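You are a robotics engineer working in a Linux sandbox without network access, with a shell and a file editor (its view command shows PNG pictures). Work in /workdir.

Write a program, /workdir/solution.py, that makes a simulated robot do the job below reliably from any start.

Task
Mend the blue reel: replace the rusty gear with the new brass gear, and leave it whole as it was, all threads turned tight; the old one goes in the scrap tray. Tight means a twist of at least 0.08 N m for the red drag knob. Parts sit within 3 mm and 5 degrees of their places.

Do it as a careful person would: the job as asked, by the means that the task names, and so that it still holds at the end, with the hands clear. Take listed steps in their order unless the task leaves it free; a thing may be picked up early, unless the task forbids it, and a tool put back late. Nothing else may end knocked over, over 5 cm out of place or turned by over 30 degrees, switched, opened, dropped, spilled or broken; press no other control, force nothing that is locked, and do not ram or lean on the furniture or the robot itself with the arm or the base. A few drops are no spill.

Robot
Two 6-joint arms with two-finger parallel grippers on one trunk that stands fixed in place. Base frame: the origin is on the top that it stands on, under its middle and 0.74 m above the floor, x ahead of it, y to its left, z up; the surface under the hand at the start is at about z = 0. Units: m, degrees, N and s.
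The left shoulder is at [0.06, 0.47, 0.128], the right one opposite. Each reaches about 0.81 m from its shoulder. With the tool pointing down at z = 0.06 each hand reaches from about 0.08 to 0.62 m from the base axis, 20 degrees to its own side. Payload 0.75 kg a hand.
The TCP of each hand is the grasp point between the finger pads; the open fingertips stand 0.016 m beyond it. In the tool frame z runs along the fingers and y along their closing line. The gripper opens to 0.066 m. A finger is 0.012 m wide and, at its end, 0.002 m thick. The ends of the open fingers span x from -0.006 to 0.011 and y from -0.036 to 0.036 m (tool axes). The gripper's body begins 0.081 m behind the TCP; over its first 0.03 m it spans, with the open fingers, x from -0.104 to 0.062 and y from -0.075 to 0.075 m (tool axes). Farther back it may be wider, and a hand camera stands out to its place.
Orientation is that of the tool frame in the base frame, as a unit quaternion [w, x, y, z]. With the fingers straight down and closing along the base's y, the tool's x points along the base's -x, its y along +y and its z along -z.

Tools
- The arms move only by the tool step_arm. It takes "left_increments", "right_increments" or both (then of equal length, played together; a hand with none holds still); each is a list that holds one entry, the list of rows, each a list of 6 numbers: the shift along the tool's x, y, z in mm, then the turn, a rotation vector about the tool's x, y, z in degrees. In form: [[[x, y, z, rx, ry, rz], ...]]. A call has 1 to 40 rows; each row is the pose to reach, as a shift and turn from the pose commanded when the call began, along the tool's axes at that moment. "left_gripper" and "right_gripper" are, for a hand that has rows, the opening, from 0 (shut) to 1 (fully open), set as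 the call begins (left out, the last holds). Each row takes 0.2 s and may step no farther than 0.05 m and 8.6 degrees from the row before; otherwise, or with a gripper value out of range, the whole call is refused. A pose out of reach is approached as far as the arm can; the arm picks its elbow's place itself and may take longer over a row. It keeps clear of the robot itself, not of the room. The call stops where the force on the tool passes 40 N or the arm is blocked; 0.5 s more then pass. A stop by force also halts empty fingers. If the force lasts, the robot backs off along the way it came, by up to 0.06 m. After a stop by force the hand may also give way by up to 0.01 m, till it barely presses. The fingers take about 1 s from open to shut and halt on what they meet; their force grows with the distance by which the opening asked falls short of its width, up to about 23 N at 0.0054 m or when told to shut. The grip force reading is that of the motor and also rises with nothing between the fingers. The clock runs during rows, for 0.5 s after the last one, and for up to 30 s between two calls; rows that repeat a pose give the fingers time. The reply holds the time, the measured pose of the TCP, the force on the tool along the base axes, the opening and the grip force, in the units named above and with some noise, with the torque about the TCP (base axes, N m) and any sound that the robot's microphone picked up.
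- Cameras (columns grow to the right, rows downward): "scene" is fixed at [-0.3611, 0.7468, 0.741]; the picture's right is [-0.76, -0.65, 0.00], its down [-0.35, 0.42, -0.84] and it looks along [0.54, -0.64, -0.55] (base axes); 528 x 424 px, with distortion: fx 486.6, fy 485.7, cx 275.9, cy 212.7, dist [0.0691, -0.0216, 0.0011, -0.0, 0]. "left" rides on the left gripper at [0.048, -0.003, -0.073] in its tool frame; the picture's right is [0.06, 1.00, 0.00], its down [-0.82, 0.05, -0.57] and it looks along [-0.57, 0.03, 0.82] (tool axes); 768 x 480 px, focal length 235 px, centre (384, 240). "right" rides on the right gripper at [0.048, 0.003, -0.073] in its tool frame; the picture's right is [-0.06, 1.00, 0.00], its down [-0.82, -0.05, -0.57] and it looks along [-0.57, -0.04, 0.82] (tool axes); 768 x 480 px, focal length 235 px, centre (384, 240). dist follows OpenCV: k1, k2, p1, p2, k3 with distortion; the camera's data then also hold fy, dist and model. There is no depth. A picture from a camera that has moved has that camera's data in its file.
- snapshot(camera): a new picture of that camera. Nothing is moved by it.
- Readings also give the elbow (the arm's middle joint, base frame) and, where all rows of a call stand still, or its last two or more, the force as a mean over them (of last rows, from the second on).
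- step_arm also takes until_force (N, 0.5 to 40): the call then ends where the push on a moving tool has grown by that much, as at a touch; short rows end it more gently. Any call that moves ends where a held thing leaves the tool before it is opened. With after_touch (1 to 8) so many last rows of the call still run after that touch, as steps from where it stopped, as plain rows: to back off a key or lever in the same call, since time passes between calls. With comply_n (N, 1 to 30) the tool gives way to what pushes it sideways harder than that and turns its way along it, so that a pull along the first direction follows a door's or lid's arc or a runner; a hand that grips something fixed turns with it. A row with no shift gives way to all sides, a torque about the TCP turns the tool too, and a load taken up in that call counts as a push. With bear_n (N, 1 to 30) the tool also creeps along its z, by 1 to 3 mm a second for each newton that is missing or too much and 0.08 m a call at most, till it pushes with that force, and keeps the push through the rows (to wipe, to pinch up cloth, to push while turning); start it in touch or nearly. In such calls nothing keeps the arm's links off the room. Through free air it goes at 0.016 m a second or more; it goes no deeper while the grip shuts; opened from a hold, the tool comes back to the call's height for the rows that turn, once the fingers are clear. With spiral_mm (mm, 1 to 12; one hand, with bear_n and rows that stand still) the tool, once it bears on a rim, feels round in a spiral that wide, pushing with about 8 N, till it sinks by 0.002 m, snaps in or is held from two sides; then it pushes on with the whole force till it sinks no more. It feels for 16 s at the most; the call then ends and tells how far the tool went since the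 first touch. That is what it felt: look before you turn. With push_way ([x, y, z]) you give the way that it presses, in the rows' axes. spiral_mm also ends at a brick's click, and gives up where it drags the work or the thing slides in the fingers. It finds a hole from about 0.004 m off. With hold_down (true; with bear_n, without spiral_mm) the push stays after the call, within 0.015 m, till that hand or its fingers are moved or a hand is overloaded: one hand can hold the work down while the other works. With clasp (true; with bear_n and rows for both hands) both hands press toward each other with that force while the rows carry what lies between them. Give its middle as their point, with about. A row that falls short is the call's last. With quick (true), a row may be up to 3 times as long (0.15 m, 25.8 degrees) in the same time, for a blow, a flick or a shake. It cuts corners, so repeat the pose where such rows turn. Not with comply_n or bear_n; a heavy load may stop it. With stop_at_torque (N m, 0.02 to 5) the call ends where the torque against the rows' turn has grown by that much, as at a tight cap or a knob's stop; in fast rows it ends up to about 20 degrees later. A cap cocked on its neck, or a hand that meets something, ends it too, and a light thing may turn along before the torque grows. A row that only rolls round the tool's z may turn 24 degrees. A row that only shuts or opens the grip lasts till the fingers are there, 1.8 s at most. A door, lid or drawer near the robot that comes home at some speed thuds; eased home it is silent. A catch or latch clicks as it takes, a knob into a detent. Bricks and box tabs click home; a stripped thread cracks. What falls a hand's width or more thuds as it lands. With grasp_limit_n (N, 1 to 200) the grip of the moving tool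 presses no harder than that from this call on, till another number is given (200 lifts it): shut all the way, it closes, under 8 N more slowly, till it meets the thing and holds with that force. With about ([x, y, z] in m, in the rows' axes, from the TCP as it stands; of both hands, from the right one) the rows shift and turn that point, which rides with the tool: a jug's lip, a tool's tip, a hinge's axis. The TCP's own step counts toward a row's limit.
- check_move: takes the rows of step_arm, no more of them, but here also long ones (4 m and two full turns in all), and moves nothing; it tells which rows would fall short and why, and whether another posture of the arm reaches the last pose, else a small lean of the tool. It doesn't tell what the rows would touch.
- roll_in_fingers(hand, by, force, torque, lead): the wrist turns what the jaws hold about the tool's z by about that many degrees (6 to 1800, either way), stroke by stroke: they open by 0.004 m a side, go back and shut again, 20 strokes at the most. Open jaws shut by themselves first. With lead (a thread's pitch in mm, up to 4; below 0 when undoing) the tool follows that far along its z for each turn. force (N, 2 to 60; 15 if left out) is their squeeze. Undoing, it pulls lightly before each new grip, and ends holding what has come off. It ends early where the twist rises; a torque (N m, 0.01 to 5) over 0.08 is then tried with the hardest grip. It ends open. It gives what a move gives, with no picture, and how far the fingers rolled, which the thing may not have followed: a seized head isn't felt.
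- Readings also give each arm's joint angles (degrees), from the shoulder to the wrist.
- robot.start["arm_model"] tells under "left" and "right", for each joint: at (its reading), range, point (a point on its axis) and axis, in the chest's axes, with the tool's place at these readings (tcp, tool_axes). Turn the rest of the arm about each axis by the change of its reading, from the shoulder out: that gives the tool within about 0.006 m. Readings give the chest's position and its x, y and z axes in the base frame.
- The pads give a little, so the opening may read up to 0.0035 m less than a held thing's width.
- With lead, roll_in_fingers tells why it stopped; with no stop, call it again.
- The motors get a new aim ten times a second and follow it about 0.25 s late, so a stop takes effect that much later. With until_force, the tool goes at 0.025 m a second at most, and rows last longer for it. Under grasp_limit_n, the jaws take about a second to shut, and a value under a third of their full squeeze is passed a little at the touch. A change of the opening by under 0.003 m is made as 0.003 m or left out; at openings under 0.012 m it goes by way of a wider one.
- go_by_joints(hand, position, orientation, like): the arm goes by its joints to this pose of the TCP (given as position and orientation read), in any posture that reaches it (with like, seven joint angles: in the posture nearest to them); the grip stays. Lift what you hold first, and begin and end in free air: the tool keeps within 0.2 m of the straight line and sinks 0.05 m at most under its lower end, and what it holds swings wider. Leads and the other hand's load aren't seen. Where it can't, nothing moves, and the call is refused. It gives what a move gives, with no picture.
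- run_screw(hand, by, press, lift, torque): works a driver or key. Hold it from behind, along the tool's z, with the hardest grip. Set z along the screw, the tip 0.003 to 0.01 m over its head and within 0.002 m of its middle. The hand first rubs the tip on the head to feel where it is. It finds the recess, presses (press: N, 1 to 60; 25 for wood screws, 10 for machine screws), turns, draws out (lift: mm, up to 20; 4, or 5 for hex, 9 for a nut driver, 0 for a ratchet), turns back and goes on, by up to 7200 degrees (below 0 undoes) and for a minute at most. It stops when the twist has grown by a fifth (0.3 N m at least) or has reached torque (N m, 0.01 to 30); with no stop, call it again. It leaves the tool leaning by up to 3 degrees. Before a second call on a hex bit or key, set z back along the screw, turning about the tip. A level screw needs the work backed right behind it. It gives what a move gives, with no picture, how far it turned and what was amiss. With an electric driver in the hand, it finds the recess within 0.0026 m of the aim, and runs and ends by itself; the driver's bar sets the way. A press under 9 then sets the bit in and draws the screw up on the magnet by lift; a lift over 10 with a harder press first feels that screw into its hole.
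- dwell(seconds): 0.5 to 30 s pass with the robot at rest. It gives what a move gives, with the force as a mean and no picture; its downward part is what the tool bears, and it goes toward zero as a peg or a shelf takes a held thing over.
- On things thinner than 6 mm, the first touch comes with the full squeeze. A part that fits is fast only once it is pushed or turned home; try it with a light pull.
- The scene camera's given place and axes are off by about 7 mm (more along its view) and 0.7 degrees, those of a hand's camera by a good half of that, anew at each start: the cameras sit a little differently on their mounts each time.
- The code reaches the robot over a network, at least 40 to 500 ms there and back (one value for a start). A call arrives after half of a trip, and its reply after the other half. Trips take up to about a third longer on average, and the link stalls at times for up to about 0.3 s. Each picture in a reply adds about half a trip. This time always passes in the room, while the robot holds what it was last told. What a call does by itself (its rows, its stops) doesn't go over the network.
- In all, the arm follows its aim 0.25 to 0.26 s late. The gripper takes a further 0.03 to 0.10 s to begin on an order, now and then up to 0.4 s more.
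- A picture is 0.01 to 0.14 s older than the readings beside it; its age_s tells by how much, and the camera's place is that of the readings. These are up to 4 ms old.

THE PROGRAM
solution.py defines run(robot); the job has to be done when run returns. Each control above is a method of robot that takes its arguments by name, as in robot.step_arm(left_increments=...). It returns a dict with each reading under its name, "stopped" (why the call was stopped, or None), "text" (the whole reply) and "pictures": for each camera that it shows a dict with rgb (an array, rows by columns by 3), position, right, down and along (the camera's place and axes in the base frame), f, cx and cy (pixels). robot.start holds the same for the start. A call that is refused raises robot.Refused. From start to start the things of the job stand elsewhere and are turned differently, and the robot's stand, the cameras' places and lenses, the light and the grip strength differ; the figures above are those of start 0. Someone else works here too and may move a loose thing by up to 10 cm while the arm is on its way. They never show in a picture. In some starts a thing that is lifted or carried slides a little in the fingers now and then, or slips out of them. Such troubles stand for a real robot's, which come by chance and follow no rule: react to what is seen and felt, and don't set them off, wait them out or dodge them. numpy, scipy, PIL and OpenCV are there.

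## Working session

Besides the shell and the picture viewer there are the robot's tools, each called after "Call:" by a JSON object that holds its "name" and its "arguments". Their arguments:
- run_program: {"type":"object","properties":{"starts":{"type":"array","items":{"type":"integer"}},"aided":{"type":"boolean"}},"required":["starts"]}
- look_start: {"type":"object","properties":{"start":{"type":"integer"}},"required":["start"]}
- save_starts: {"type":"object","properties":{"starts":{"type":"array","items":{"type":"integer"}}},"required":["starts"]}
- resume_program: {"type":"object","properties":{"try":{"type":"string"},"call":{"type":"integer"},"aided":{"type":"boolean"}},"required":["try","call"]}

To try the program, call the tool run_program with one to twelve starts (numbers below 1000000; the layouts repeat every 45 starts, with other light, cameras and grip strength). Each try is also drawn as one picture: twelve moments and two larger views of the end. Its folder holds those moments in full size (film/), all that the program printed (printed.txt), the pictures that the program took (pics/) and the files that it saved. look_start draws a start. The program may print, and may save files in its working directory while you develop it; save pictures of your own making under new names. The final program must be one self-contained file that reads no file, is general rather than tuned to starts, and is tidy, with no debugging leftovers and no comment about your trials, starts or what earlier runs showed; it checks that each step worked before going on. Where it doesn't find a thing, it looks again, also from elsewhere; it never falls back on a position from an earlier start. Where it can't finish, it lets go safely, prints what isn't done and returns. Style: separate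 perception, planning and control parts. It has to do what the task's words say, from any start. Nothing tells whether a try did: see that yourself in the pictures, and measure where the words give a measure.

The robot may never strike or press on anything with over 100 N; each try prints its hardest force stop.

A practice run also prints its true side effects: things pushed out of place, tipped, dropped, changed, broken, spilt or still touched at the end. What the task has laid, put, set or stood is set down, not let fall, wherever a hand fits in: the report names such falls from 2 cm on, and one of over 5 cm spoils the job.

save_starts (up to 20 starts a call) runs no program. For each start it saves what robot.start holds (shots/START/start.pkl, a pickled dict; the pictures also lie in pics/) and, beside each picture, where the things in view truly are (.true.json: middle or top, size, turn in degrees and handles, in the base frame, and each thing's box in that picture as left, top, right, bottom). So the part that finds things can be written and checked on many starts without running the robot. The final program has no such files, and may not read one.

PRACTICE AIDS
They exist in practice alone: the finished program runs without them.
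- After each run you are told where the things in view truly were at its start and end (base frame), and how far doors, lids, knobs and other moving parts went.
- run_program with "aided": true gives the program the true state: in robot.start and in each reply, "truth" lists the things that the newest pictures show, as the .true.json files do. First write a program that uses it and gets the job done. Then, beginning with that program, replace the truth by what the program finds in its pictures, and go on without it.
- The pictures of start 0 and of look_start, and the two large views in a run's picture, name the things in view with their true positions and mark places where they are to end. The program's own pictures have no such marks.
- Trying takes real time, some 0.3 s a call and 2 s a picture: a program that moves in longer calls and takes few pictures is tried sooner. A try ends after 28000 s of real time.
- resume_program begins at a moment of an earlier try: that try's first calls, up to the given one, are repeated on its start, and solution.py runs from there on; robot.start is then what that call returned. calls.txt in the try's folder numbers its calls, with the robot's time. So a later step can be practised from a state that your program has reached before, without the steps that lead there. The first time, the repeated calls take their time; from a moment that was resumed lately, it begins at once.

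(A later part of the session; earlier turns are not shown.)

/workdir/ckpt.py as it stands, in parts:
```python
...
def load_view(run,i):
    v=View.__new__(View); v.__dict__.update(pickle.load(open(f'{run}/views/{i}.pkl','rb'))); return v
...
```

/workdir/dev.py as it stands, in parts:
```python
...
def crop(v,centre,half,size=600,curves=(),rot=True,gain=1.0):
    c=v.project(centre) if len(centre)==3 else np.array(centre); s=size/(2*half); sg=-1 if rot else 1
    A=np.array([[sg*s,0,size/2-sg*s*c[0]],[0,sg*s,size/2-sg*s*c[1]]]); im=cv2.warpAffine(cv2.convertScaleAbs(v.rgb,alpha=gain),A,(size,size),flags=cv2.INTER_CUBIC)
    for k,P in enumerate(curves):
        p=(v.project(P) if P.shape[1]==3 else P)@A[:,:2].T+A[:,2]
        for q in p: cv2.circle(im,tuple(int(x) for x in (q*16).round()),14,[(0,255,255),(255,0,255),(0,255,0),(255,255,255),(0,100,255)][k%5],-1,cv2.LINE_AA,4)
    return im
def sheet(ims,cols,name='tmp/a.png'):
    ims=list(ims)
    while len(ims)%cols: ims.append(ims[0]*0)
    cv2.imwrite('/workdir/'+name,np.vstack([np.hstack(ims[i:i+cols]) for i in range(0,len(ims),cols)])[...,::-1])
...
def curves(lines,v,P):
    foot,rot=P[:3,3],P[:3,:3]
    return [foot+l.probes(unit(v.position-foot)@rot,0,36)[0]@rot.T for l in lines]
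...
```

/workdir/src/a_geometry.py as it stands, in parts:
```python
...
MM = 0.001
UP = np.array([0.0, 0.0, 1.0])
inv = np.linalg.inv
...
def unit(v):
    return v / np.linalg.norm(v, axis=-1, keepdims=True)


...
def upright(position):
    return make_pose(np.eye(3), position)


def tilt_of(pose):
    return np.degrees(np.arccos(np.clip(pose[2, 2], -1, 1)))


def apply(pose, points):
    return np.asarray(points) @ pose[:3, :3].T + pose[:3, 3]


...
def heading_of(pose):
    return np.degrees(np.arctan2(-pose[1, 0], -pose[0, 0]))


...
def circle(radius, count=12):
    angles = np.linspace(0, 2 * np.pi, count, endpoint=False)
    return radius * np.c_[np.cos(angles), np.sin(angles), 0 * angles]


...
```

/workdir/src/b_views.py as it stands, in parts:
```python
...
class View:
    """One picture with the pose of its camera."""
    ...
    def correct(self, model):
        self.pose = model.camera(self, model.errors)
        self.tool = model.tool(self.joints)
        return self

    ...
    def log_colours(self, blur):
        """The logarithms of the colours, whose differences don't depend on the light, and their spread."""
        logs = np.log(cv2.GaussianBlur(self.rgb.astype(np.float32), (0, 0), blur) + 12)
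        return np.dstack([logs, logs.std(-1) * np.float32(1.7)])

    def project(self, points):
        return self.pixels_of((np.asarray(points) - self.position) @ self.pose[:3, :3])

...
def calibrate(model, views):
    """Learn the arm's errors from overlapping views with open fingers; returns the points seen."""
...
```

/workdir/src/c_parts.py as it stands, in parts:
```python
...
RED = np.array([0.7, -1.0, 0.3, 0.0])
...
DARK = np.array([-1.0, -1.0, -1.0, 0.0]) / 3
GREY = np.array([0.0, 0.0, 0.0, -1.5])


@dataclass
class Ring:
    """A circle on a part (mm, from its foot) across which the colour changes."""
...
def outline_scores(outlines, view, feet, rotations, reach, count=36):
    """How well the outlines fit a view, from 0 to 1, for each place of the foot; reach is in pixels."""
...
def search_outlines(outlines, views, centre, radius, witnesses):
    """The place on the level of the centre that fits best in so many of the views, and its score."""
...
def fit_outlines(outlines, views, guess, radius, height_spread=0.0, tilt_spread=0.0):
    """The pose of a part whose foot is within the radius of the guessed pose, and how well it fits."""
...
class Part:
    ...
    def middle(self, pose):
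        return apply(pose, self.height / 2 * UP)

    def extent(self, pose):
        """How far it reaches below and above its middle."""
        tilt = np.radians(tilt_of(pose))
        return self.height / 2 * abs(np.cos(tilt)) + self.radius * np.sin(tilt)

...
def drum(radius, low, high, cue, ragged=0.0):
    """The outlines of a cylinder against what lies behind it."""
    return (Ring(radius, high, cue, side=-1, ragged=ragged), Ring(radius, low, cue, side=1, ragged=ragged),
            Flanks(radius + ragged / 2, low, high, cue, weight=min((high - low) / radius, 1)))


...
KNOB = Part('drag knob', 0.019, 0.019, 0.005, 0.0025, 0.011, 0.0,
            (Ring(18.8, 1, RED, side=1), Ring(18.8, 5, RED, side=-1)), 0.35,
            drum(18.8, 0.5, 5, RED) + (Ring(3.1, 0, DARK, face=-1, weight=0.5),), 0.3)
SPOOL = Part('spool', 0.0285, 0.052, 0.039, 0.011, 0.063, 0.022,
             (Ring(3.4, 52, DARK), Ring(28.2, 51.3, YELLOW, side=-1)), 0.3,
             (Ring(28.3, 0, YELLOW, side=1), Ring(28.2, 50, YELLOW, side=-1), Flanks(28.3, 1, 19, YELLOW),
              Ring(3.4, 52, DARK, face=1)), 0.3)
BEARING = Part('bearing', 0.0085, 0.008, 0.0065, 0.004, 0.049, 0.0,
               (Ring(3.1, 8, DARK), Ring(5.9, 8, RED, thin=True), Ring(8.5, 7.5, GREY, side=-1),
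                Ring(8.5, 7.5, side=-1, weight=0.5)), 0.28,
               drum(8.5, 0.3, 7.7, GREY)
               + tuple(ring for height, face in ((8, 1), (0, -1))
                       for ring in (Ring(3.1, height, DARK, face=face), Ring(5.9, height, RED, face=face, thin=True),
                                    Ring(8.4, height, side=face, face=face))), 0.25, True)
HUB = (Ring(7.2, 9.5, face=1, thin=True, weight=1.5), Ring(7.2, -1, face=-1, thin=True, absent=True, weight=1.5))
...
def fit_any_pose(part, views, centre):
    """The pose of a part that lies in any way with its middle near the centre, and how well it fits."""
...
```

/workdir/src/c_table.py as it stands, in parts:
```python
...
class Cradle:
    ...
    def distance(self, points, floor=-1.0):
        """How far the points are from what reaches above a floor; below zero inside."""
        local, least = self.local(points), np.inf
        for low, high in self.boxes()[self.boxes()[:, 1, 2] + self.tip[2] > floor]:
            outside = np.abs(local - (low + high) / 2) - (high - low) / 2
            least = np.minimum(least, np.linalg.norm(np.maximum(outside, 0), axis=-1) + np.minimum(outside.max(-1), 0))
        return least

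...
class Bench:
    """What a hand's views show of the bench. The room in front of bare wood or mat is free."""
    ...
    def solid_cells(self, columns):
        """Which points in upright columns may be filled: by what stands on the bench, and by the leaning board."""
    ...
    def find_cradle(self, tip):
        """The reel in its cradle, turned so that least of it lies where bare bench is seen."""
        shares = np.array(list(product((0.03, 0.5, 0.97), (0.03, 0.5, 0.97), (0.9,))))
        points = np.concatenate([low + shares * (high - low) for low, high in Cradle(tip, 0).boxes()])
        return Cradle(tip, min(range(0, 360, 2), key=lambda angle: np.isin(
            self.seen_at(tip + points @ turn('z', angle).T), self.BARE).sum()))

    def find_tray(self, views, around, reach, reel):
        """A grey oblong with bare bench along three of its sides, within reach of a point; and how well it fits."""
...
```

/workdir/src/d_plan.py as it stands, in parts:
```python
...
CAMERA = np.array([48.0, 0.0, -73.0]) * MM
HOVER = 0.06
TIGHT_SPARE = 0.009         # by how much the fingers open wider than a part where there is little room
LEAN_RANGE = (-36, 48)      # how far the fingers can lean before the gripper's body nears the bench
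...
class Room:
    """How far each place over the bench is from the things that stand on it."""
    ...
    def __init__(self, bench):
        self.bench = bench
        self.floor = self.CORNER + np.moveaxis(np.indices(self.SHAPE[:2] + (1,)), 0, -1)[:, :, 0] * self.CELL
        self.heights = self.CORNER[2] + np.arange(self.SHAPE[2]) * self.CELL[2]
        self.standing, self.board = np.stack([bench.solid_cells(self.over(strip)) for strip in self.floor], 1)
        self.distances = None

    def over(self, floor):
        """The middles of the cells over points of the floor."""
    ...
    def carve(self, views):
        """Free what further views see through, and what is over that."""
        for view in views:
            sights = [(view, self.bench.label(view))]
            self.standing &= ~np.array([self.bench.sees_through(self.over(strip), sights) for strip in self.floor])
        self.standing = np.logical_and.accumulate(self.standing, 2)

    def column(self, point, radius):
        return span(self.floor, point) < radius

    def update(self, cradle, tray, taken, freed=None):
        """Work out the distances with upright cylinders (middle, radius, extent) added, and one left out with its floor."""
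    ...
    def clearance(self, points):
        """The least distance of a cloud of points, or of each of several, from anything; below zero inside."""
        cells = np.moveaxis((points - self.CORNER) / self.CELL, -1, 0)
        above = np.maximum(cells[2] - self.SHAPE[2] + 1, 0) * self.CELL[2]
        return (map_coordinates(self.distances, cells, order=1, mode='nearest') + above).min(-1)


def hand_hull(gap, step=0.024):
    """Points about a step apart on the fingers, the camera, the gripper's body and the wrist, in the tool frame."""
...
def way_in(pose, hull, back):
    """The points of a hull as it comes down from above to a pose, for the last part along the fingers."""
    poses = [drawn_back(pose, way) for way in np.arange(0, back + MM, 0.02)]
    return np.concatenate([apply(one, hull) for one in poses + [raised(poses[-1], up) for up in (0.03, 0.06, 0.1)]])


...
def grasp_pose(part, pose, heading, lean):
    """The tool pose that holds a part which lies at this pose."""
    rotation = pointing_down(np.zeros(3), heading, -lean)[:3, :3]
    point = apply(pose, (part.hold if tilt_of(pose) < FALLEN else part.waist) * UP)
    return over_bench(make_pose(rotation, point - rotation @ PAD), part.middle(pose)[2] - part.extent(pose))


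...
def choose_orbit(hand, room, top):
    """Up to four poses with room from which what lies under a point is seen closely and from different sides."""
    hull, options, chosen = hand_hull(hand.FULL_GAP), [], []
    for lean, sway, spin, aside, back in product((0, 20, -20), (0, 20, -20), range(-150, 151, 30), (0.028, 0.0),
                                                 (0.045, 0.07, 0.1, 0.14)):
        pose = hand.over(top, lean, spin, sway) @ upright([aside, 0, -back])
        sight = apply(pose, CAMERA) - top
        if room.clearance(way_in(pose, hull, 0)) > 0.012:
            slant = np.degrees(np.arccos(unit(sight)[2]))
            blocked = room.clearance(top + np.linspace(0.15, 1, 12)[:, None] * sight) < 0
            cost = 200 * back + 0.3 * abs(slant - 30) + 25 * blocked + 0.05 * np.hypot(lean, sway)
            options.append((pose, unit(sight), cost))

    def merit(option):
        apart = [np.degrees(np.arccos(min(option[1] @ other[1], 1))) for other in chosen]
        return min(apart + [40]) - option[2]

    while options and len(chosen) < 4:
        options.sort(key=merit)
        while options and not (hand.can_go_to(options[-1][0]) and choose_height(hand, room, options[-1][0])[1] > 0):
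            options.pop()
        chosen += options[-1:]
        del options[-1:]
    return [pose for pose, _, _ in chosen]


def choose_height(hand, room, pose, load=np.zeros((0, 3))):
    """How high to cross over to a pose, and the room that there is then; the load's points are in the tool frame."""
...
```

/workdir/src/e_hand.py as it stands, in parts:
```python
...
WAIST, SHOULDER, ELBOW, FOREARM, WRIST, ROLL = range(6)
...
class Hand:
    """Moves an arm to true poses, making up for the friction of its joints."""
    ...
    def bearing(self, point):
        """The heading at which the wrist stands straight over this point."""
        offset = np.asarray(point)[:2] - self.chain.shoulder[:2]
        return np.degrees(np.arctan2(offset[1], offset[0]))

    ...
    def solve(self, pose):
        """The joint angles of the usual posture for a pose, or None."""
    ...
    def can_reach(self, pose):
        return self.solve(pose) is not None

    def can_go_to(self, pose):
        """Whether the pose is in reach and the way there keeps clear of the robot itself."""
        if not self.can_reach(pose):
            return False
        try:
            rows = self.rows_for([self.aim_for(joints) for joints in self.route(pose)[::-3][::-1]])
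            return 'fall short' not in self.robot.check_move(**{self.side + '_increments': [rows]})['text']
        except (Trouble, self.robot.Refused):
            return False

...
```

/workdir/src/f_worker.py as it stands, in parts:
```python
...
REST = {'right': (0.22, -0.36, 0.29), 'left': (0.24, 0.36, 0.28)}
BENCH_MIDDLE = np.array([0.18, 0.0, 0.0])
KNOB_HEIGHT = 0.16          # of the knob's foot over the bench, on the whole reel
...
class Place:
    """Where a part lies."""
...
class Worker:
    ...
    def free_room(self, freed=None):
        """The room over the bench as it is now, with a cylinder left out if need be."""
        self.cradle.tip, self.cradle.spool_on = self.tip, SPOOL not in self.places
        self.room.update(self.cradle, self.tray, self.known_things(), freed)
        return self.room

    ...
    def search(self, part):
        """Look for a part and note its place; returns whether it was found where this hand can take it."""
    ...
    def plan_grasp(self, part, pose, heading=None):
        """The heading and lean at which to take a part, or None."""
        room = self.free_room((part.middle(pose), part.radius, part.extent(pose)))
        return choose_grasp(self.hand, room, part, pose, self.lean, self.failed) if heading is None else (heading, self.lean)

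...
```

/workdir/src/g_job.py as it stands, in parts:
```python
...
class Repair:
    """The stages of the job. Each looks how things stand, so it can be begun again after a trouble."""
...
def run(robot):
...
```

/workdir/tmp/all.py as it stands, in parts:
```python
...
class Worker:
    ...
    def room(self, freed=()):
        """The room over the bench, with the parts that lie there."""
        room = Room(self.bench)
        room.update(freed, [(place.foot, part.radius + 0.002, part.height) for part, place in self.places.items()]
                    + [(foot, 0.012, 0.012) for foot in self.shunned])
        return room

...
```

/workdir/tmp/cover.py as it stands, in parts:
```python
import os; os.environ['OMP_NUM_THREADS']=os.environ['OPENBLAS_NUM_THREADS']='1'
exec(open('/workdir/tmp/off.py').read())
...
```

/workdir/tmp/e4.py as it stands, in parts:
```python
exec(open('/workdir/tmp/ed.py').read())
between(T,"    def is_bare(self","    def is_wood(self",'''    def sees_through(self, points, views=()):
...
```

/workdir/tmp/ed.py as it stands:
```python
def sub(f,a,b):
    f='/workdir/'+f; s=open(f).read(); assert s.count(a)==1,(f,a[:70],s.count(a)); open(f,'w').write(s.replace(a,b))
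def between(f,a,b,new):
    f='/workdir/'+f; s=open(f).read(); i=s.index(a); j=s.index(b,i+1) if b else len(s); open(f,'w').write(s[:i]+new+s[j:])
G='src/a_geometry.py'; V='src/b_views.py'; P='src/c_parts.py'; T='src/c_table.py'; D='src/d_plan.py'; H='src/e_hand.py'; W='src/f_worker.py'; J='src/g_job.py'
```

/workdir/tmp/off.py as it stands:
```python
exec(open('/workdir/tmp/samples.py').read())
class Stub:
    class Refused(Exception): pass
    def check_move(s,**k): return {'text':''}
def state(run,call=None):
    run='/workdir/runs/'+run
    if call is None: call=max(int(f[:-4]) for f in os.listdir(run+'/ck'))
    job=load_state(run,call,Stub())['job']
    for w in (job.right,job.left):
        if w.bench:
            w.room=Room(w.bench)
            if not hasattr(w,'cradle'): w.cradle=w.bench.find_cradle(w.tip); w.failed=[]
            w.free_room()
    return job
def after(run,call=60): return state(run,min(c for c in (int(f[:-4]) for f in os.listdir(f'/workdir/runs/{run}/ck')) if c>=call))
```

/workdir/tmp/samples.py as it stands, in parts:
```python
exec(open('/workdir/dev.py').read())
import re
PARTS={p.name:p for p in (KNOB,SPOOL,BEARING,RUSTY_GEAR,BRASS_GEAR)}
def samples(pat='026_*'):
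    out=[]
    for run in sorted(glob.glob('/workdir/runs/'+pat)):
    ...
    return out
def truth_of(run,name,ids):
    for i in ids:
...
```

```bash
cd /workdir; cat dev.py | cut -c1-200; sed -n 12,40p tmp/samples.py | cut -c1-220; ls runs/030_start109/pics | grep png | sort -n | head -34 | tr '\n' ' '
```

```text
import pickle,sys,glob,time
for f in sorted(glob.glob('/workdir/src/[a-y]_*.py')): exec(compile(open(f).read(),f,'exec'))
np.set_printoptions(precision=4,suppress=True,linewidth=200)
def oldviews(run):
    d=pickle.load(open(run+'/log.pkl','rb')); ch=Chain(d['start'],'right'); M=ArmModel(ch)
    return M,[View(l['pic'],np.array(l['read']['right_joint angles'])[ch.moving]) for l in d['log']]
class Rec:
    """development recorder"""
    def __init__(s): s.f=open('log.txt','w'); s.views=[]; s.t0=time.time()
    def __call__(s,*a): print(f'[{time.time()-s.t0:.0f}]',*a,file=s.f,flush=True)
    def mv(s,H,*poses,**kw):
        st=H.move(*poses,**kw); s('move',poses[-1][:3,3],'err',difference(H.pose,poses[-1]).round(2),'F',H.reply[H.side+'_force'],'gap',H.gap,st,H.reply['clock']); return st
    def look(s,H,tag=''):
        v=H.look(); s.views.append((tag,{k:x for k,x in v.__dict__.items() if k!='blurred'})); return v
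    def truth(s,H,names=('gear','spool','knob','bearing','cradle')):
        for t in H.reply.get('truth') or []:
            if any(n in t['name'] for n in names): s('   ',t)
    def save(s,**kw): pickle.dump(dict(views=s.views,**kw),open('views.pkl','wb'))
def loadviews(run):
    d=pickle.load(open(run+'/views.pkl','rb')); out=[]
    for tag,x in d['views']:
        v=View.__new__(View); v.__dict__.update(x); v.tag=tag; v.blurred={}; out.append(v)
    return out
def circ(c,r,z,n=90):
    a=np.linspace(0,2*np.pi,n+1); return np.c_[c[0]+r*np.cos(a),c[1]+r*np.sin(a),z+0*a]
def crop(v,centre,half,size=600,curves=(),rot=True,gain=1.0):
    c=v.project(centre) if len(centre)==3 else np.array(centre); s=size/(2*half); sg=-1 if rot else 1
    A=np.array([[sg*s,0,size/2-sg*s*c[0]],[0,sg*s,size/2-sg*s*c[1]]]); im=cv2.warpAffine(cv2.convertScaleAbs(v.rgb,alpha=gain),A,(size,size),flags=cv2.INTER_CUBIC)
    for k,P in enumerate(curves):
        p=(v.project(P) if P.shape[1]==3 else P)@A[:,:2].T+A[:,2]
        for q in p: cv2.circle(im,tuple(int(x) for x in (q*16).round()),14,[(0,255,255),(255,0,255),(0,255,0),(255,255,255),(0,100,255)][k%5],-1,cv2.LINE_AA,4)
    return im
def sheet(ims,cols,name='tmp/a.png'):
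    ims=list(ims)
    while len(ims)%cols: ims.append(ims[0]*0)
    cv2.imwrite('/workdir/'+name,np.vstack([np.hstack(ims[i:i+cols]) for i in range(0,len(ims),cols)])[...,::-1])
def devhand(robot,n,side='right',err=None,bias=None):
    st=pickle.load(open(f'/workdir/shots/{n}/start.pkl','rb')); now=robot.start
    class Fake: start=st
    H=Hand(Fake,side); H.robot=robot
    if err: H.model.errors=pickle.load(open(f'/workdir/runs/{err}/err.pkl','rb'))
    if side+'_position' in now: H.note(now)
    else: H.note(robot.dwell(seconds=0.5))
    if bias is not None: H.bias=np.array(bias,float)
    H.aim=H.aim_for(H.joints)
    return H
def tr(robot,cam='right',names=('gear','spool','knob','bearing')):
    return [(t['name'],t['centre'],t['size'],t['yaw'],t['tilt'],t['foot_top_z']) for t in robot.snapshot(camera=cam)['truth'] if any(n in t['name'] for n in names)]
def rect(v,c,z,half,size=600,rings=(),gain=1.0):
    u=(np.arange(size)-size/2+.5)*2*half/size; X,Y=np.meshgrid(u,-u)
    p=v.project(np.stack([c[0]+X,c[1]+Y,z+0*X],-1)).astype(np.float32)
    im=cv2.remap(cv2.convertScaleAbs(v.rgb,alpha=gain),p[...,0],p[...,1],cv2.INTER_CUBIC)
    for r in rings:
        for a in np.arange(0,360,10): cv2.circle(im,(int(16*(size/2+r/half*size/2*np.cos(np.radians(a)))),int(16*(size/2+r/half*size/2*np.sin(np.radians(a))))),20,(0,255,255),-1,cv2.LINE_AA,4)
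    return im

def curves(lines,v,P):
    foot,rot=P[:3,3],P[:3,:3]
    return [foot+l.probes(unit(v.position-foot)@rot,0,36)[0]@rot.T for l in lines]
def truthof(n):
    return pickle.load(open('/workdir/tmp/truths.pkl','rb'))[n%45]
def whichstart(robot):
    p=np.r_[robot.start['right_position'],robot.start['left_position']]
    T={t['name']:t for t in robot.start['truth']}; best=[]
    for n,th in enumerate(pickle.load(open('/workdir/tmp/truths.pkl','rb'))):
        best.append(sum(np.abs(np.array(T[k]['centre'])-th[k]['centre']).sum() for k in T if k in th and 'centre' in T[k]))
    return int(np.argmin(best))
def load17(n,s):
    run=f'/workdir/runs/017_start{n}'; d=pickle.load(open(run+'/views.pkl','rb')); A=loadviews(run)
    M=ArmModel(Chain(d['start'],s)); M.errors,pts=pickle.load(open('/workdir/tmp/cal017.pkl','rb'))[n,s]
    return M,[v.correct(M) for v in A if v.tag.startswith((s,'gear' if s=='left' else 'touch'))],pts,d
N17=(1,3,5,10,13,15,18,25,36,40,43,44)
exec(open('/workdir/ckpt.py').read())
    for i in ids:
        for t in load_view(run,i).truth or []:
            if name in t['name'] and not (name=='spool' and 'bearing' in t['name']): return t
000_left.png 000_right.png 000_scene.png 006_right.png 008_right.png 011_right.png 013_right.png 016_right.png 018_right.png 021_right.png 024_right.png 026_right.png 029_right.png 031_right.png 034_right.png 038_right.png 042_left.png 044_left.png 047_left.png 050_left.png 052_left.png 055_left.png 058_left.png 061_left.png 064_left.png 066_left.png 068_left.png 072_right.png 075_right.png 077_right.png 126_right.png 128_right.png 130_right.png 147_right.png 
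```

```bash
cd /workdir; cat > tmp/rebuild.py <<'E'
# rebuild workers and views of an untraced run from its pictures (needs shots/N/start.pkl)
exec(open('/workdir/tmp/off.py').read())
import json
def rebuild(run):
    n=run.split('start')[1]; st=pickle.load(open(f'/workdir/shots/{n}/start.pkl','rb')); rb=Stub(); rb.start=st
    job=Repair(rb); views={}
    for w in (job.right,job.left):
        h=w.hand; s=h.side; mount=inv(h.chain.pose(h.joints))@View(st['pictures'][s],h.joints).read_pose; V=[]
        for f in sorted(glob.glob(f'/workdir/runs/{run}/pics/*_{s}.json'),key=lambda f:int(f.split('/')[-1].split('_')[0]))[1:]:
            j=json.load(open(f)); j['rgb']=cv2.imread(f[:-4]+'png')[...,::-1].copy(); v=View(j,None); v.id=int(f.split('/')[-1].split('_')[0])
            pose=v.read_pose@inv(mount); b=h.bearing(pose[:3,3]); spin=(b-heading_of(pose)+180)%360-180
            v.joints=h.chain.solve(pose,np.array([h.mirror*b,10,90,0,75,h.mirror*spin]))
            if v.joints is not None: V.append(v); views[v.id]=v
        w.points=calibrate(h.model,V[:11])
        for v in V: v.correct(h.model)
        k=search_outlines(KNOB.outlines,V[:7],BENCH_MIDDLE+KNOB_HEIGHT*UP,.25,3)[0]
        w.tip=fit_outlines(KNOB.outlines,V[7:11],upright(k),0.012,0.004)[0][:3,3]+KNOB.seat*UP
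        w.lean=0 if s=='right' else 22
        w.bench=Bench(V[:11],w.points); w.cradle,w.room=w.bench.find_cradle(w.tip),Room(w.bench)
        if s=='right': w.tray=w.bench.find_tray(w.bench.views,np.array(REST[s]),0.32,w.tip)[0]
        w.free_room()
    return job,views
E
cat > tmp/x3.py <<'E'
exec(open('/workdir/tmp/rebuild.py').read())
job,V=rebuild('030_start109'); w=job.right; Hand.can_go_to=Hand.can_reach
print(w.tip,w.tray,w.bench.level)
job.places[SPOOL]=Place(upright(np.array([.229,-.304,0])),'right'); job.places[KNOB]=Place(upright(np.array([.267,-.161,0])),'right')
t=np.array([0.113,-0.067,0.021])+w.tip-[.155,0,.17]; ims=[]
for ids in ((417,419,421,423),(460,464,467,469)):
    vs=[V[i] for i in ids]; pose,score=fit_any_pose(BEARING,vs,t); print(ids,BEARING.middle(pose),t,tilt_of(pose),score,pose[:3,2])
    print([ [round(float(outline_scores([o],v,pose[None,:3,3],pose[None,:3,:3],1.0)[0]),2) if not o.face or o.face*(unit(v.position-pose[:3,3])@pose[:3,2])>0.3 else None for o in BEARING.all_round] for v in vs])
    ims+=[crop(v,t,30,300,curves(BEARING.all_round[:3],v,pose)) for v in vs]
    w.free_room(); w.room.carve(vs); print(w.plan_grasp(BEARING,pose))
sheet(ims,4)
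pickle.dump({i:V[i].__dict__ for i in (417,419,421,423,460,464,467,469)},open('tmp/v109.pkl','wb'))
E
python3 tmp/x3.py
```

```text
[0.1519 0.0015 0.1721] Tray(middle=array([ 0.148 , -0.168 ,  0.0053]), angle=90) 0.0013100486767498526
(417, 419, 421, 423) [ 0.1018 -0.0765  0.0153] [ 0.1099 -0.0655  0.0231] 68.47906186616197 0.15974452661767538 [0.1161 0.923  0.3668]
[[0.22, 0.24, 0.01, None, None, None, None, None, None], [0.26, 0.31, 0.27, None, None, None, None, None, None], [0.09, 0.0, 0.03, 0.16, -0.08, 0.44, None, None, None], [-0.03, 0.0, -0.02, 0.34, -0.03, 0.21, None, None, None]]
(np.float64(79.97123823295526), 24)
(460, 464, 467, 469) [ 0.1166 -0.072   0.0069] [ 0.1099 -0.0655  0.0231] 75.54533847382972 0.2009318631353097 [-0.0964  0.9635  0.2496]
[[0.35, 0.45, -0.0, None, None, None, None, None, None], [0.21, 0.34, 0.02, None, None, None, None, None, None], [0.22, 0.17, 0.04, None, None, None, 0.27, -0.02, 0.32], [0.2, 0.14, 0.03, None, None, None, 0.26, -0.03, 0.33]]
None
```

View /workdir/tmp/a.png

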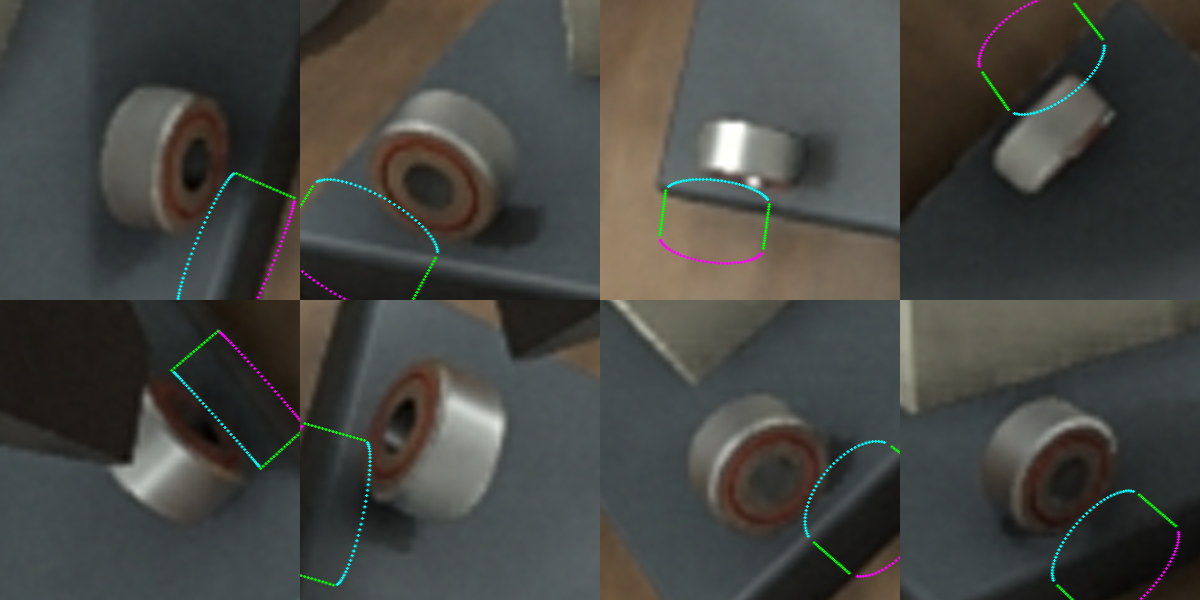

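```bash
cd /workdir; cat > tmp/x3.py <<'E'
exec(open('/workdir/tmp/off.py').read())
S=[]
for run in sorted(glob.glob('/workdir/runs/02[5-8]_*')):
    if not os.path.exists(run+'/fits.pkl') or not os.path.exists(run+'/views'): continue
    for tag,ids,a,r in pickle.load(open(run+'/fits.pkl','rb')):
        m=re.search('(inspect|search|clear_tip):([a-z ]*)$',tag)
        if m and len(a)==1 and np.shape(a[0])==(3,):
            t=truth_of(run,m[2].split()[-1] if 'gear' not in m[2] else m[2],ids)
            d=np.linalg.norm(np.array(t['centre'])-a[0]) if t else 9
            S.append(dict(run=run,part=m[2],ids=ids,guess=a[0],fit=r,truth=t,d=d))
pickle.dump(S,open('tmp/S.pkl','wb'))
import collections
print(collections.Counter((s['part'],s['d']<0.035) for s in S))
for s in S:
    if s['part']=='bearing' and s['d']<0.035: print(s['run'][-11:],s['ids'],np.array(s['truth']['centre']),s['truth']['tilt'],round(s['fit'][1],2))
print([ (s['run'][-11:],round(s['fit'][1],2)) for s in S if s['part']=='bearing' and s['d']>=0.035])
E
python3 tmp/x3.py
```

```text
Counter({('brass gear', False): 99, ('drag knob', np.True_): 45, ('brass gear', np.True_): 27, ('rusty gear', np.True_): 24, ('spool', np.True_): 23, ('rusty gear', False): 18, ('drag knob', np.False_): 13, ('spool', False): 9, ('bearing', np.True_): 5, ('bearing', False): 3})
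026_start64 [55, 56, 57] [ 0.325 -0.447  0.004] 0 0.44
026_start64 [58, 59, 60] [ 0.325 -0.45   0.009] 90 0.38
027_start69 [39, 40, 41, 42] [ 0.211 -0.093  0.016] 0 0.31
027_start71 [81, 82, 83, 84] [ 0.216 -0.149  0.004] 0 0.44
028_start83 [54, 55, 56, 57] [ 0.32  -0.34   0.004] 0 0.43
[('026_start63', np.float64(0.43)), ('026_start63', np.float64(0.29)), ('028_start83', np.float64(0.19))]
```

```bash
cd /workdir; cat > tmp/bear.py <<'E'
import os; os.environ['OMP_NUM_THREADS']=os.environ['OPENBLAS_NUM_THREADS']='1'
exec(open('/workdir/tmp/off.py').read())
import dataclasses
from multiprocessing import Pool
S=pickle.load(open('tmp/S.pkl','rb')); D109=pickle.load(open('tmp/v109.pkl','rb'))
def v109(i): v=View.__new__(View); v.__dict__.update(D109[i]); return v
POS=[([load_view(s['run'],i) for i in s['ids']],s['guess']) for s in S if s['part']=='bearing' and (s['d']<0.035 or s['fit'][1]>0.28)]
POS+=[([v109(i) for i in ids],np.array([0.114,-0.063,0.02])) for ids in ((417,419,421,423),(460,464,467,469))]
NEG=[s for s in S if s['part']!='bearing' and len(s['ids'])==4]
BRIGHT=-DARK
def model(cue,extra=1.0):
    return dataclasses.replace(BEARING,all_round=drum(8.5,0.3,7.7,cue)+tuple(r for h,f in ((8,1),(0,-1)) for r in (
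        Ring(3.1,h,DARK,face=f,weight=0.5),Ring(7.1,h,RED,face=f),Ring(4.2,h,-RED,face=f,weight=0.7*extra),Ring(8.4,h,side=f,face=f,weight=0.5))))
E
cat > tmp/x3.py <<'E'
exec(open('/workdir/tmp/bear.py').read())
M=model(GREY*0.7+BRIGHT*0.6)
def f(k):
    vs,g=POS[k]; return fit_any_pose(M,vs,g)
with Pool(2) as P: R=P.map(f,range(len(POS)))
ims=[]; prof=[]
for (vs,g),(pose,score) in zip(POS,R):
    print(M.middle(pose),round(tilt_of(pose)),round(score,2))
    ims+=[crop(v,M.middle(pose),22,200,curves(M.all_round[:3],v,pose)) for v in (vs[0],vs[-1])]
    for v in vs:
        c=unit(v.position-pose[:3,3])@pose[:3,2]
        if abs(c)>0.7 and v.focal[0]/np.linalg.norm(v.position-pose[:3,3])>1600:
            L=v.log_colours(0.5); h=8*(c>0)
            prof.append([cv2.remap(L,v.project(apply(pose,circle(r*MM,36)+h*MM*UP))[None].astype(np.float32),None,cv2.INTER_LINEAR)[0].mean(0) for r in np.arange(1,10.1,.5)])
sheet(ims,6); prof=np.mean(prof,0); print(np.c_[np.arange(1,10.1,.5),prof@RED,prof@BRIGHT,prof[:,3]].round(2).T)
E
python3 tmp/x3.py
```

```text
[ 0.1682 -0.1823  0.0063] 25 0.41
[ 0.1699 -0.1862  0.0088] 87 0.3
[ 0.3246 -0.4453  0.0073] 29 0.42
[ 0.3247 -0.4484  0.011 ] 80 0.42
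[ 0.2124 -0.0944  0.0185] 2 0.38
[ 0.2116 -0.1449  0.0045] 7 0.36
[ 0.3218 -0.3339  0.0055] 4 0.4
[ 0.109  -0.0676  0.0216] 82 0.35
[ 0.111  -0.0646  0.022 ] 67 0.24
[[ 1.    1.5   2.    2.5   3.    3.5   4.    4.5   5.    5.5   6.    6.5   7.    7.5   8.    8.5   9.    9.5  10.  ]
 [ 0.09  0.08  0.07  0.06  0.03  0.02  0.02  0.05  0.09  0.15  0.19  0.14  0.07  0.04  0.03  0.04  0.06  0.07  0.08]
 [ 3.29  3.29  3.33  3.61  4.19  4.71  4.91  4.92  4.86  4.72  4.62  4.75  4.9   4.9   4.77  4.56  4.34  4.23  4.21]
 [ 0.3   0.3   0.27  0.21  0.13  0.09  0.09  0.12  0.17  0.25  0.28  0.22  0.13  0.1   0.12  0.17  0.23  0.28  0.3 ]]
```

View /workdir/tmp/a.png

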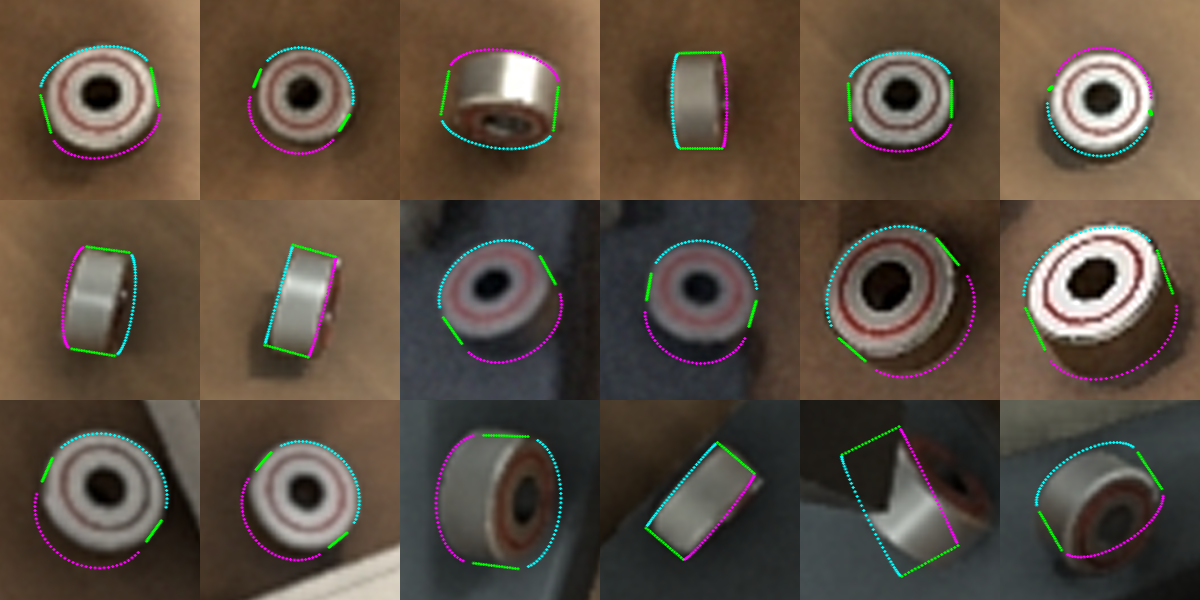

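```bash
cd /workdir; cat > tmp/x3.py <<'E'
exec(open('/workdir/tmp/bear.py').read())
def model(cue): return dataclasses.replace(BEARING,all_round=drum(8.5,0.3,7.7,cue)+BEARING.all_round[3:])
Ms=[BEARING,model(GREY+BRIGHT*0.3),model(GREY+BRIGHT*0.6),model(GREY*0.6+BRIGHT*0.8)]
NEG=NEG[::5]
def f(a):
    m,k=a
    vs,g=POS[k] if k<len(POS) else ([load_view(NEG[k-len(POS)]['run'],i) for i in NEG[k-len(POS)]['ids']],NEG[k-len(POS)]['guess'])
    return fit_any_pose(Ms[m],vs,g)
for m in range(len(Ms)):
    with Pool(2) as P: R=P.map(f,[(m,k) for k in range(len(POS)+(len(NEG) if m in (0,2) else 0))])
    print(m,' '.join(f'{s:.2f}/{tilt_of(p):.0f}' for p,s in R[:len(POS)]),(Ms[m].middle(R[len(POS)-2][0])*1e3).round(),(Ms[m].middle(R[len(POS)-1][0])*1e3).round())
    print('   neg',' '.join(f"{s:.2f}{n['part'][0]}{'+' if n['d']<.035 else ''}" for (p,s),n in sorted(zip(R[len(POS):],NEG),key=lambda x:-x[0][1])[:12]),flush=True)
E
timeout 560 python3 tmp/x3.py
```

```text
0 0.46/14 0.30/87 0.48/11 0.38/79 0.31/5 0.44/3 0.43/3 0.16/49 0.19/75 [ 92. -66.  11.] [ 96. -73.  12.]
   neg 0.22r+ 0.22r+ 0.22b 0.21b 0.21b 0.21b 0.21s+ 0.20b 0.20b 0.20r 0.20r 0.20d+
```

```bash
cd /workdir; sed -i 's/^NEG=NEG\[::5\]/NEG=NEG[::10]/; s/^for m in range(len(Ms)):/for m in (2,1,3):/' tmp/x3.py; timeout 570 python3 tmp/x3.py
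```

```text
2 0.50/15 0.33/87 0.52/12 0.46/80 0.44/2 0.46/4 0.50/4 0.35/82 0.25/67 [109. -68.  22.] [111. -65.  22.]
   neg 0.29b 0.28b 0.27b 0.27b 0.26b 0.25d 0.25r 0.24r 0.23r+ 0.22b 0.22b 0.20s+
1 0.49/14 0.32/87 0.51/12 0.43/80 0.40/3 0.45/4 0.48/4 0.26/83 0.20/65 [109. -68.  22.] [111. -64.  22.]
   neg 
3 0.49/15 0.31/87 0.51/12 0.43/80 0.46/2 0.46/4 0.50/5 0.38/82 0.26/67 [109. -68.  22.] [111. -65.  22.]
   neg 
```

```bash
cd /workdir; cat > tmp/x2.py <<'E'
exec(open('/workdir/tmp/ed.py').read())
sub(P,"GREY = np.array([0.0, 0.0, 0.0, -1.5])\n","GREY = np.array([0.0, 0.0, 0.0, -1.5])\nSTEEL = GREY - 0.6 * DARK\n")
sub(P,"drum(8.5, 0.3, 7.7, GREY)","drum(8.5, 0.3, 7.7, STEEL)")
sub(P,"face=face))), 0.25, True)","face=face))), 0.3, True)")
E
python3 tmp/x2.py; W=150 tmp/lt 028_start78 1975 2010; cat > tmp/x3.py <<'E'
exec(open('/workdir/tmp/off.py').read())
job=state('028_start82',185); w=job.right; h=w.hand
pose=upright(np.array([-.0437,-.0773,.002])); room=w.free_room((KNOB.middle(pose),KNOB.radius,KNOB.extent(pose)))
hull=hand_hull(2*KNOB.radius+TIGHT_SPARE,0.012); b=h.bearing(pose[:3,3]); print(b)
for lean in (-36,-18,0,24,36,48):
    print(f'{lean:4}',' '.join(f"{1e3*room.clearance(way_in(g,hull,HOVER)):4.0f}{'*' if h.can_reach(g) else ' '}" for g in [grasp_pose(KNOB,pose,b+s,lean) for s in range(-160,161,20)]))
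top=(room.standing*room.heights).max(-1); im=cv2.applyColorMap(np.uint8(top/0.28*255),cv2.COLORMAP_JET)[::-1,::-1]
cv2.imwrite('tmp/a.png',cv2.resize(im,None,fx=4,fy=4,interpolation=0))
E
python3 tmp/x3.py
```

```text
 1996 < travel [203.3 -26.2 95.1] err [-0.8 2.3 1.4] gap 0.0659
 2004 < travel [253. -64.6 90.] err [-0.1 -0.1 1.1] gap 0.0659
 2006 STOP stopped in row 3 (left hand): the force on the tool passed its limit at 40 N (the readings are from after the stop) [253.2 -65.1 100.5] gap
 2006 !! travel the left arm was stopped: stopped in row 3 (left hand): the force on the tool passed its limit at 40 N (the readings are from after th
 2006 > recover #765
104.80886067475998
 -36  -39   -27*  -31*  -36*  -35*  -37*  -44*  -62*  -98*  -99*  -99*  -99*  -87*  -87*  -87*  -87*  -73*
 -18  -50*  -48*  -31*  -34*  -39*  -50*  -49*  -62*  -98*  -92*  -91*  -97*  -87*  -87*  -87*  -87*  -70*
   0  -65*  -66*  -59*  -48*  -66*  -65*  -66*  -62*  -82*  -86*  -79*  -87*  -87*  -80*  -84*  -87*  -65*
  24  -87*  -87*  -87*  -87*  -87*  -87*  -87*  -67*  -65*  -64*  -66*  -57*  -46*  -65*  -64*  -65*  -62*
  36  -91*  -91*  -95*  -87*  -87*  -87*  -87*  -70*  -50*  -51   -49*  -32*  -36*  -41*  -50*  -50*  -62*
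  48  -99*  -99*  -99*  -87*  -87*  -87*  -87   -72   -48*  -44   -29   -31*  -36*  -39*  -41*  -45*  -62*
```

View /workdir/tmp/a.png

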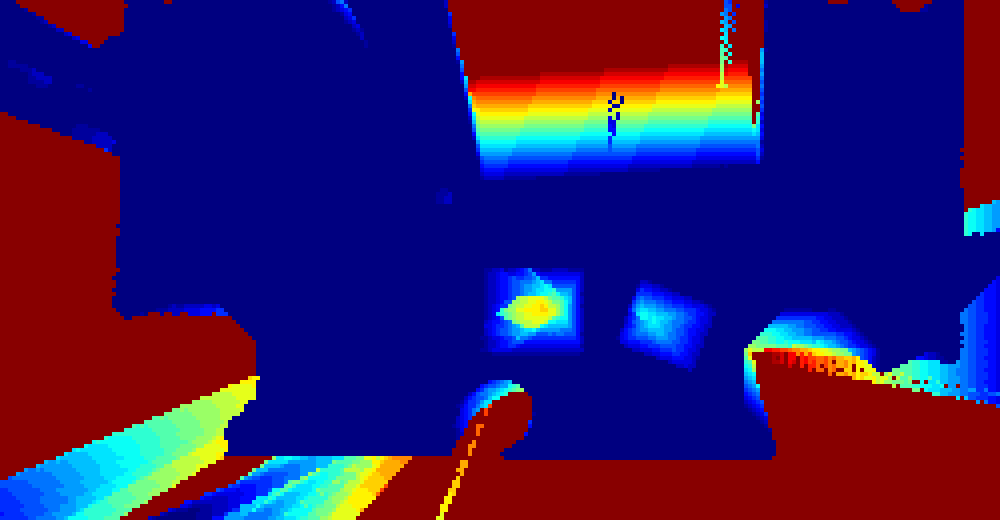

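```bash
cd /workdir; cat > tmp/x3.py <<'E'
exec(open('/workdir/tmp/off.py').read())
for c in (765,893,1012):
    job=state('028_start78',c); w=job.left; h=w.hand
    print(c,h.joints.round(0),h.reply['left_force'],h.position, h.pose[:3,2], 'room',w.room.clearance(apply(h.pose,hand_hull(.066,.012))), 'cradle',w.cradle.distance(apply(h.pose,hand_hull(.066,.012))).min())
    for j in h.column(h.pose,.25): print('    ',j.round(0))
E
python3 tmp/x3.py; grep -h "passed its limit" runs/02[5-8]*/log.txt | grep STOP | cut -c1-40,135-200
```

```text
765 [  63.   51.   35.   19.   97. -160.] [-15.5, 31.2, -6.5] [ 0.2532 -0.0651  0.1005] [-0.3151 -0.1258 -0.9407] room 0.020100945606827736 cradle 0.020039407866149835
     [  63.   42.   45.   20.   88. -164.]
     [  63.   43.   35.   20.   96. -161.]
     [  63.   36.   43.   21.   89. -164.]
     [  63.   41.   26.   21.  100. -159.]
893 [  63.   51.   35.   19.   97. -160.] [-16.0, 32.0, -6.9] [ 0.2531 -0.0633  0.0957] [-0.319  -0.1139 -0.9409] room 0.020138634368777275 cradle 0.020032993320995292
     [  63.   42.   45.   20.   88. -164.]
     [  63.   43.   35.   20.   97. -161.]
     [  63.   36.   42.   21.   90. -164.]
     [  62.   30.   47.   22.   84. -166.]
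1012 [ 66.  46.  37.  19.  98. 113.] [-10.6, 24.3, -6.4] [ 0.2278 -0.0625  0.1429] [-0.3085 -0.1376 -0.9412] room 0.02949761040508747 cradle 0.029494234441524176
     [ 65.  37.  45.  20.  91. 110.]
     [ 65.  40.  33.  20.  99. 113.]
     [ 65.  33.  40.  21.  92. 110.]
  623     STOP stopped in row 4 (right hhe commanded pose is now the measured one [ 270.7 -476.6   68.1] g
  633      STOP stopped in row 4 (right the commanded pose is now the measured one [ 269.1 -475.2   67.8] 
  644      STOP stopped in row 4 (right the commanded pose is now the measured one [ 268.6 -475.6   68.1] 
  656      STOP stopped in row 4 (right the commanded pose is now the measured one [ 269.9 -476.    68.1] 
  666      STOP stopped in row 4 (right the commanded pose is now the measured one [ 268.7 -476.1   67.8] 
  677      STOP stopped in row 4 (right the commanded pose is now the measured one [ 269.9 -474.9   67.9] 
  688      STOP stopped in row 4 (right the commanded pose is now the measured one [ 269.8 -475.1   68. ] 
  698      STOP stopped in row 4 (right the commanded pose is now the measured one [ 269.8 -475.6   68.1] 
  710      STOP stopped in row 4 (right the commanded pose is now the measured one [ 270.  -475.2   68.1] 
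  721      STOP stopped in row 4 (right the commanded pose is now the measured one [ 269.2 -475.9   67.9] 
  732      STOP stopped in row 4 (right the commanded pose is now the measured one [ 269.2 -474.9   68. ] 
  742      STOP stopped in row 4 (right the commanded pose is now the measured one [ 269.9 -475.9   68.1] 
  754      STOP stopped in row 4 (right the commanded pose is now the measured one [ 270.3 -476.4   67.8] 
  766      STOP stopped in row 4 (right the commanded pose is now the measured one [ 269.5 -474.8   67.9] 
  777      STOP stopped in row 4 (right the commanded pose is now the measured one [ 270.1 -475.9   67.8] 
  788      STOP stopped in row 4 (right the commanded pose is now the measured one [ 270.9 -475.6   67.7] 
  798      STOP stopped in row 4 (right the commanded pose is now the measured one [ 270.2 -476.7   67.8] 
  809      STOP stopped in row 4 (right the commanded pose is now the measured one [ 270.  -475.5   67.7] 
  820      STOP stopped in row 4 (right the commanded pose is now the measured one [ 269.5 -475.6   67.8] 
  830     STOP stopped in row 30 (left hhe commanded pose is now the measured one [528.6  27.9 254.1] gap 
  942     STOP stopped in row 6 (right hhe commanded pose is now the measured one [235.8  11.7  66.3] gap 
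 1220     STOP stopped in row 6 (right hhe commanded pose is now the measured one [228.5   5.5  71.4] gap 
 1719     STOP stopped in row 6 (right hhe commanded pose is now the measured one [235.7  11.1  61.3] gap 
 1068     STOP stopped in row 4 (right hhe commanded pose is now the measured one [ 113.8 -130.1   29.8] g
 2006     STOP stopped in row 3 (left hae commanded pose is now the measured one [253.2 -65.1 100.5] gap 0
 2369     STOP stopped in row 3 (left hae commanded pose is now the measured one [253.1 -63.3  95.7] gap 0
 2703     STOP stopped in row 3 (left hae commanded pose is now the measured one [227.8 -62.5 142.9] gap 0
  937     STOP stopped in row 5 (right hhe commanded pose is now the measured one [ 281.4 -156.2   22. ] g
```

```bash
cd /workdir; cat > tmp/x2.py <<'E'
exec(open('/workdir/tmp/ed.py').read())
sub(D,'''        self.distances = None

    def over''','''        edge = np.argmin(self.standing[..., 0].mean(1) > 0.75) + 2      # behind the bench there is only the robot's trunk
        self.standing[:edge] &= self.column(np.zeros(2), TRUNK_RADIUS)[:edge, :, None]
        self.distances = None

    def over''')
sub(D,"HOVER = 0.06\n","TRUNK_RADIUS = 0.06\nHOVER = 0.06\n")
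sub(D,'''        while options and not (hand.can_go_to(options[-1][0]) and choose_height(hand, room, options[-1][0])[1] > 0):
            options.pop()
''','''        while options and not usable(options[-1][0]):
            options.pop()
''')
sub(D,'''    while options and len(chosen) < 4:
''','''    def usable(pose):
        return hand.can_go_to(pose) and not hand.is_stretched(pose) and choose_height(hand, room, pose)[1] > 0

    while options and len(chosen) < 4:
''')
sub(H,'''    def can_go_to(self, pose):''','''    def is_stretched(self, pose):
        """Whether the elbow is so straight at a pose in reach that its friction reads as a large force."""
        return self.solve(pose)[ELBOW] < 45

    def can_go_to(self, pose):''')
E
python3 tmp/x2.py; python3 tmp/names.py; cat > tmp/x3.py <<'E'
exec(open('/workdir/tmp/off.py').read())
Hand.can_go_to=Hand.can_reach
ims=[]
for n in (82,77,83,85):
  job=after(f'028_start{n}',100)
  for w in (job.right,job.left):
    room=w.free_room(); print(n,w.hand.side,room.floor[np.argmin(room.bench.solid_cells(room.floor[:,:,None])[0][...,0].mean(1)>0.75),0,0],w.plan_grasp(KNOB,upright(np.array([-.0437,-.0773,.002]))))
    top=(room.standing*room.heights).max(-1); ims.append(cv2.resize(cv2.applyColorMap(np.uint8(top/0.28*255),cv2.COLORMAP_JET)[::-1,::-1,::-1],None,fx=2,fy=2,interpolation=0))
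sheet(ims,2)
E
python3 tmp/x3.py
```

```text
undefined set()
unused {None, '__init__', 'run', '_'}
attrs? set()
long [] 2000
82 right -0.06 (np.float64(44.808860674759984), 48)
82 left -0.06599999999999999 None
77 right -0.07799999999999999 (np.float64(244.79238751959338), -36)
77 left -0.06599999999999999 None
83 right -0.06599999999999999 (np.float64(44.80963133866267), 48)
83 left -0.05399999999999999 None
85 right -0.06 (np.float64(44.81528565219722), 48)
85 left -0.072 None
```

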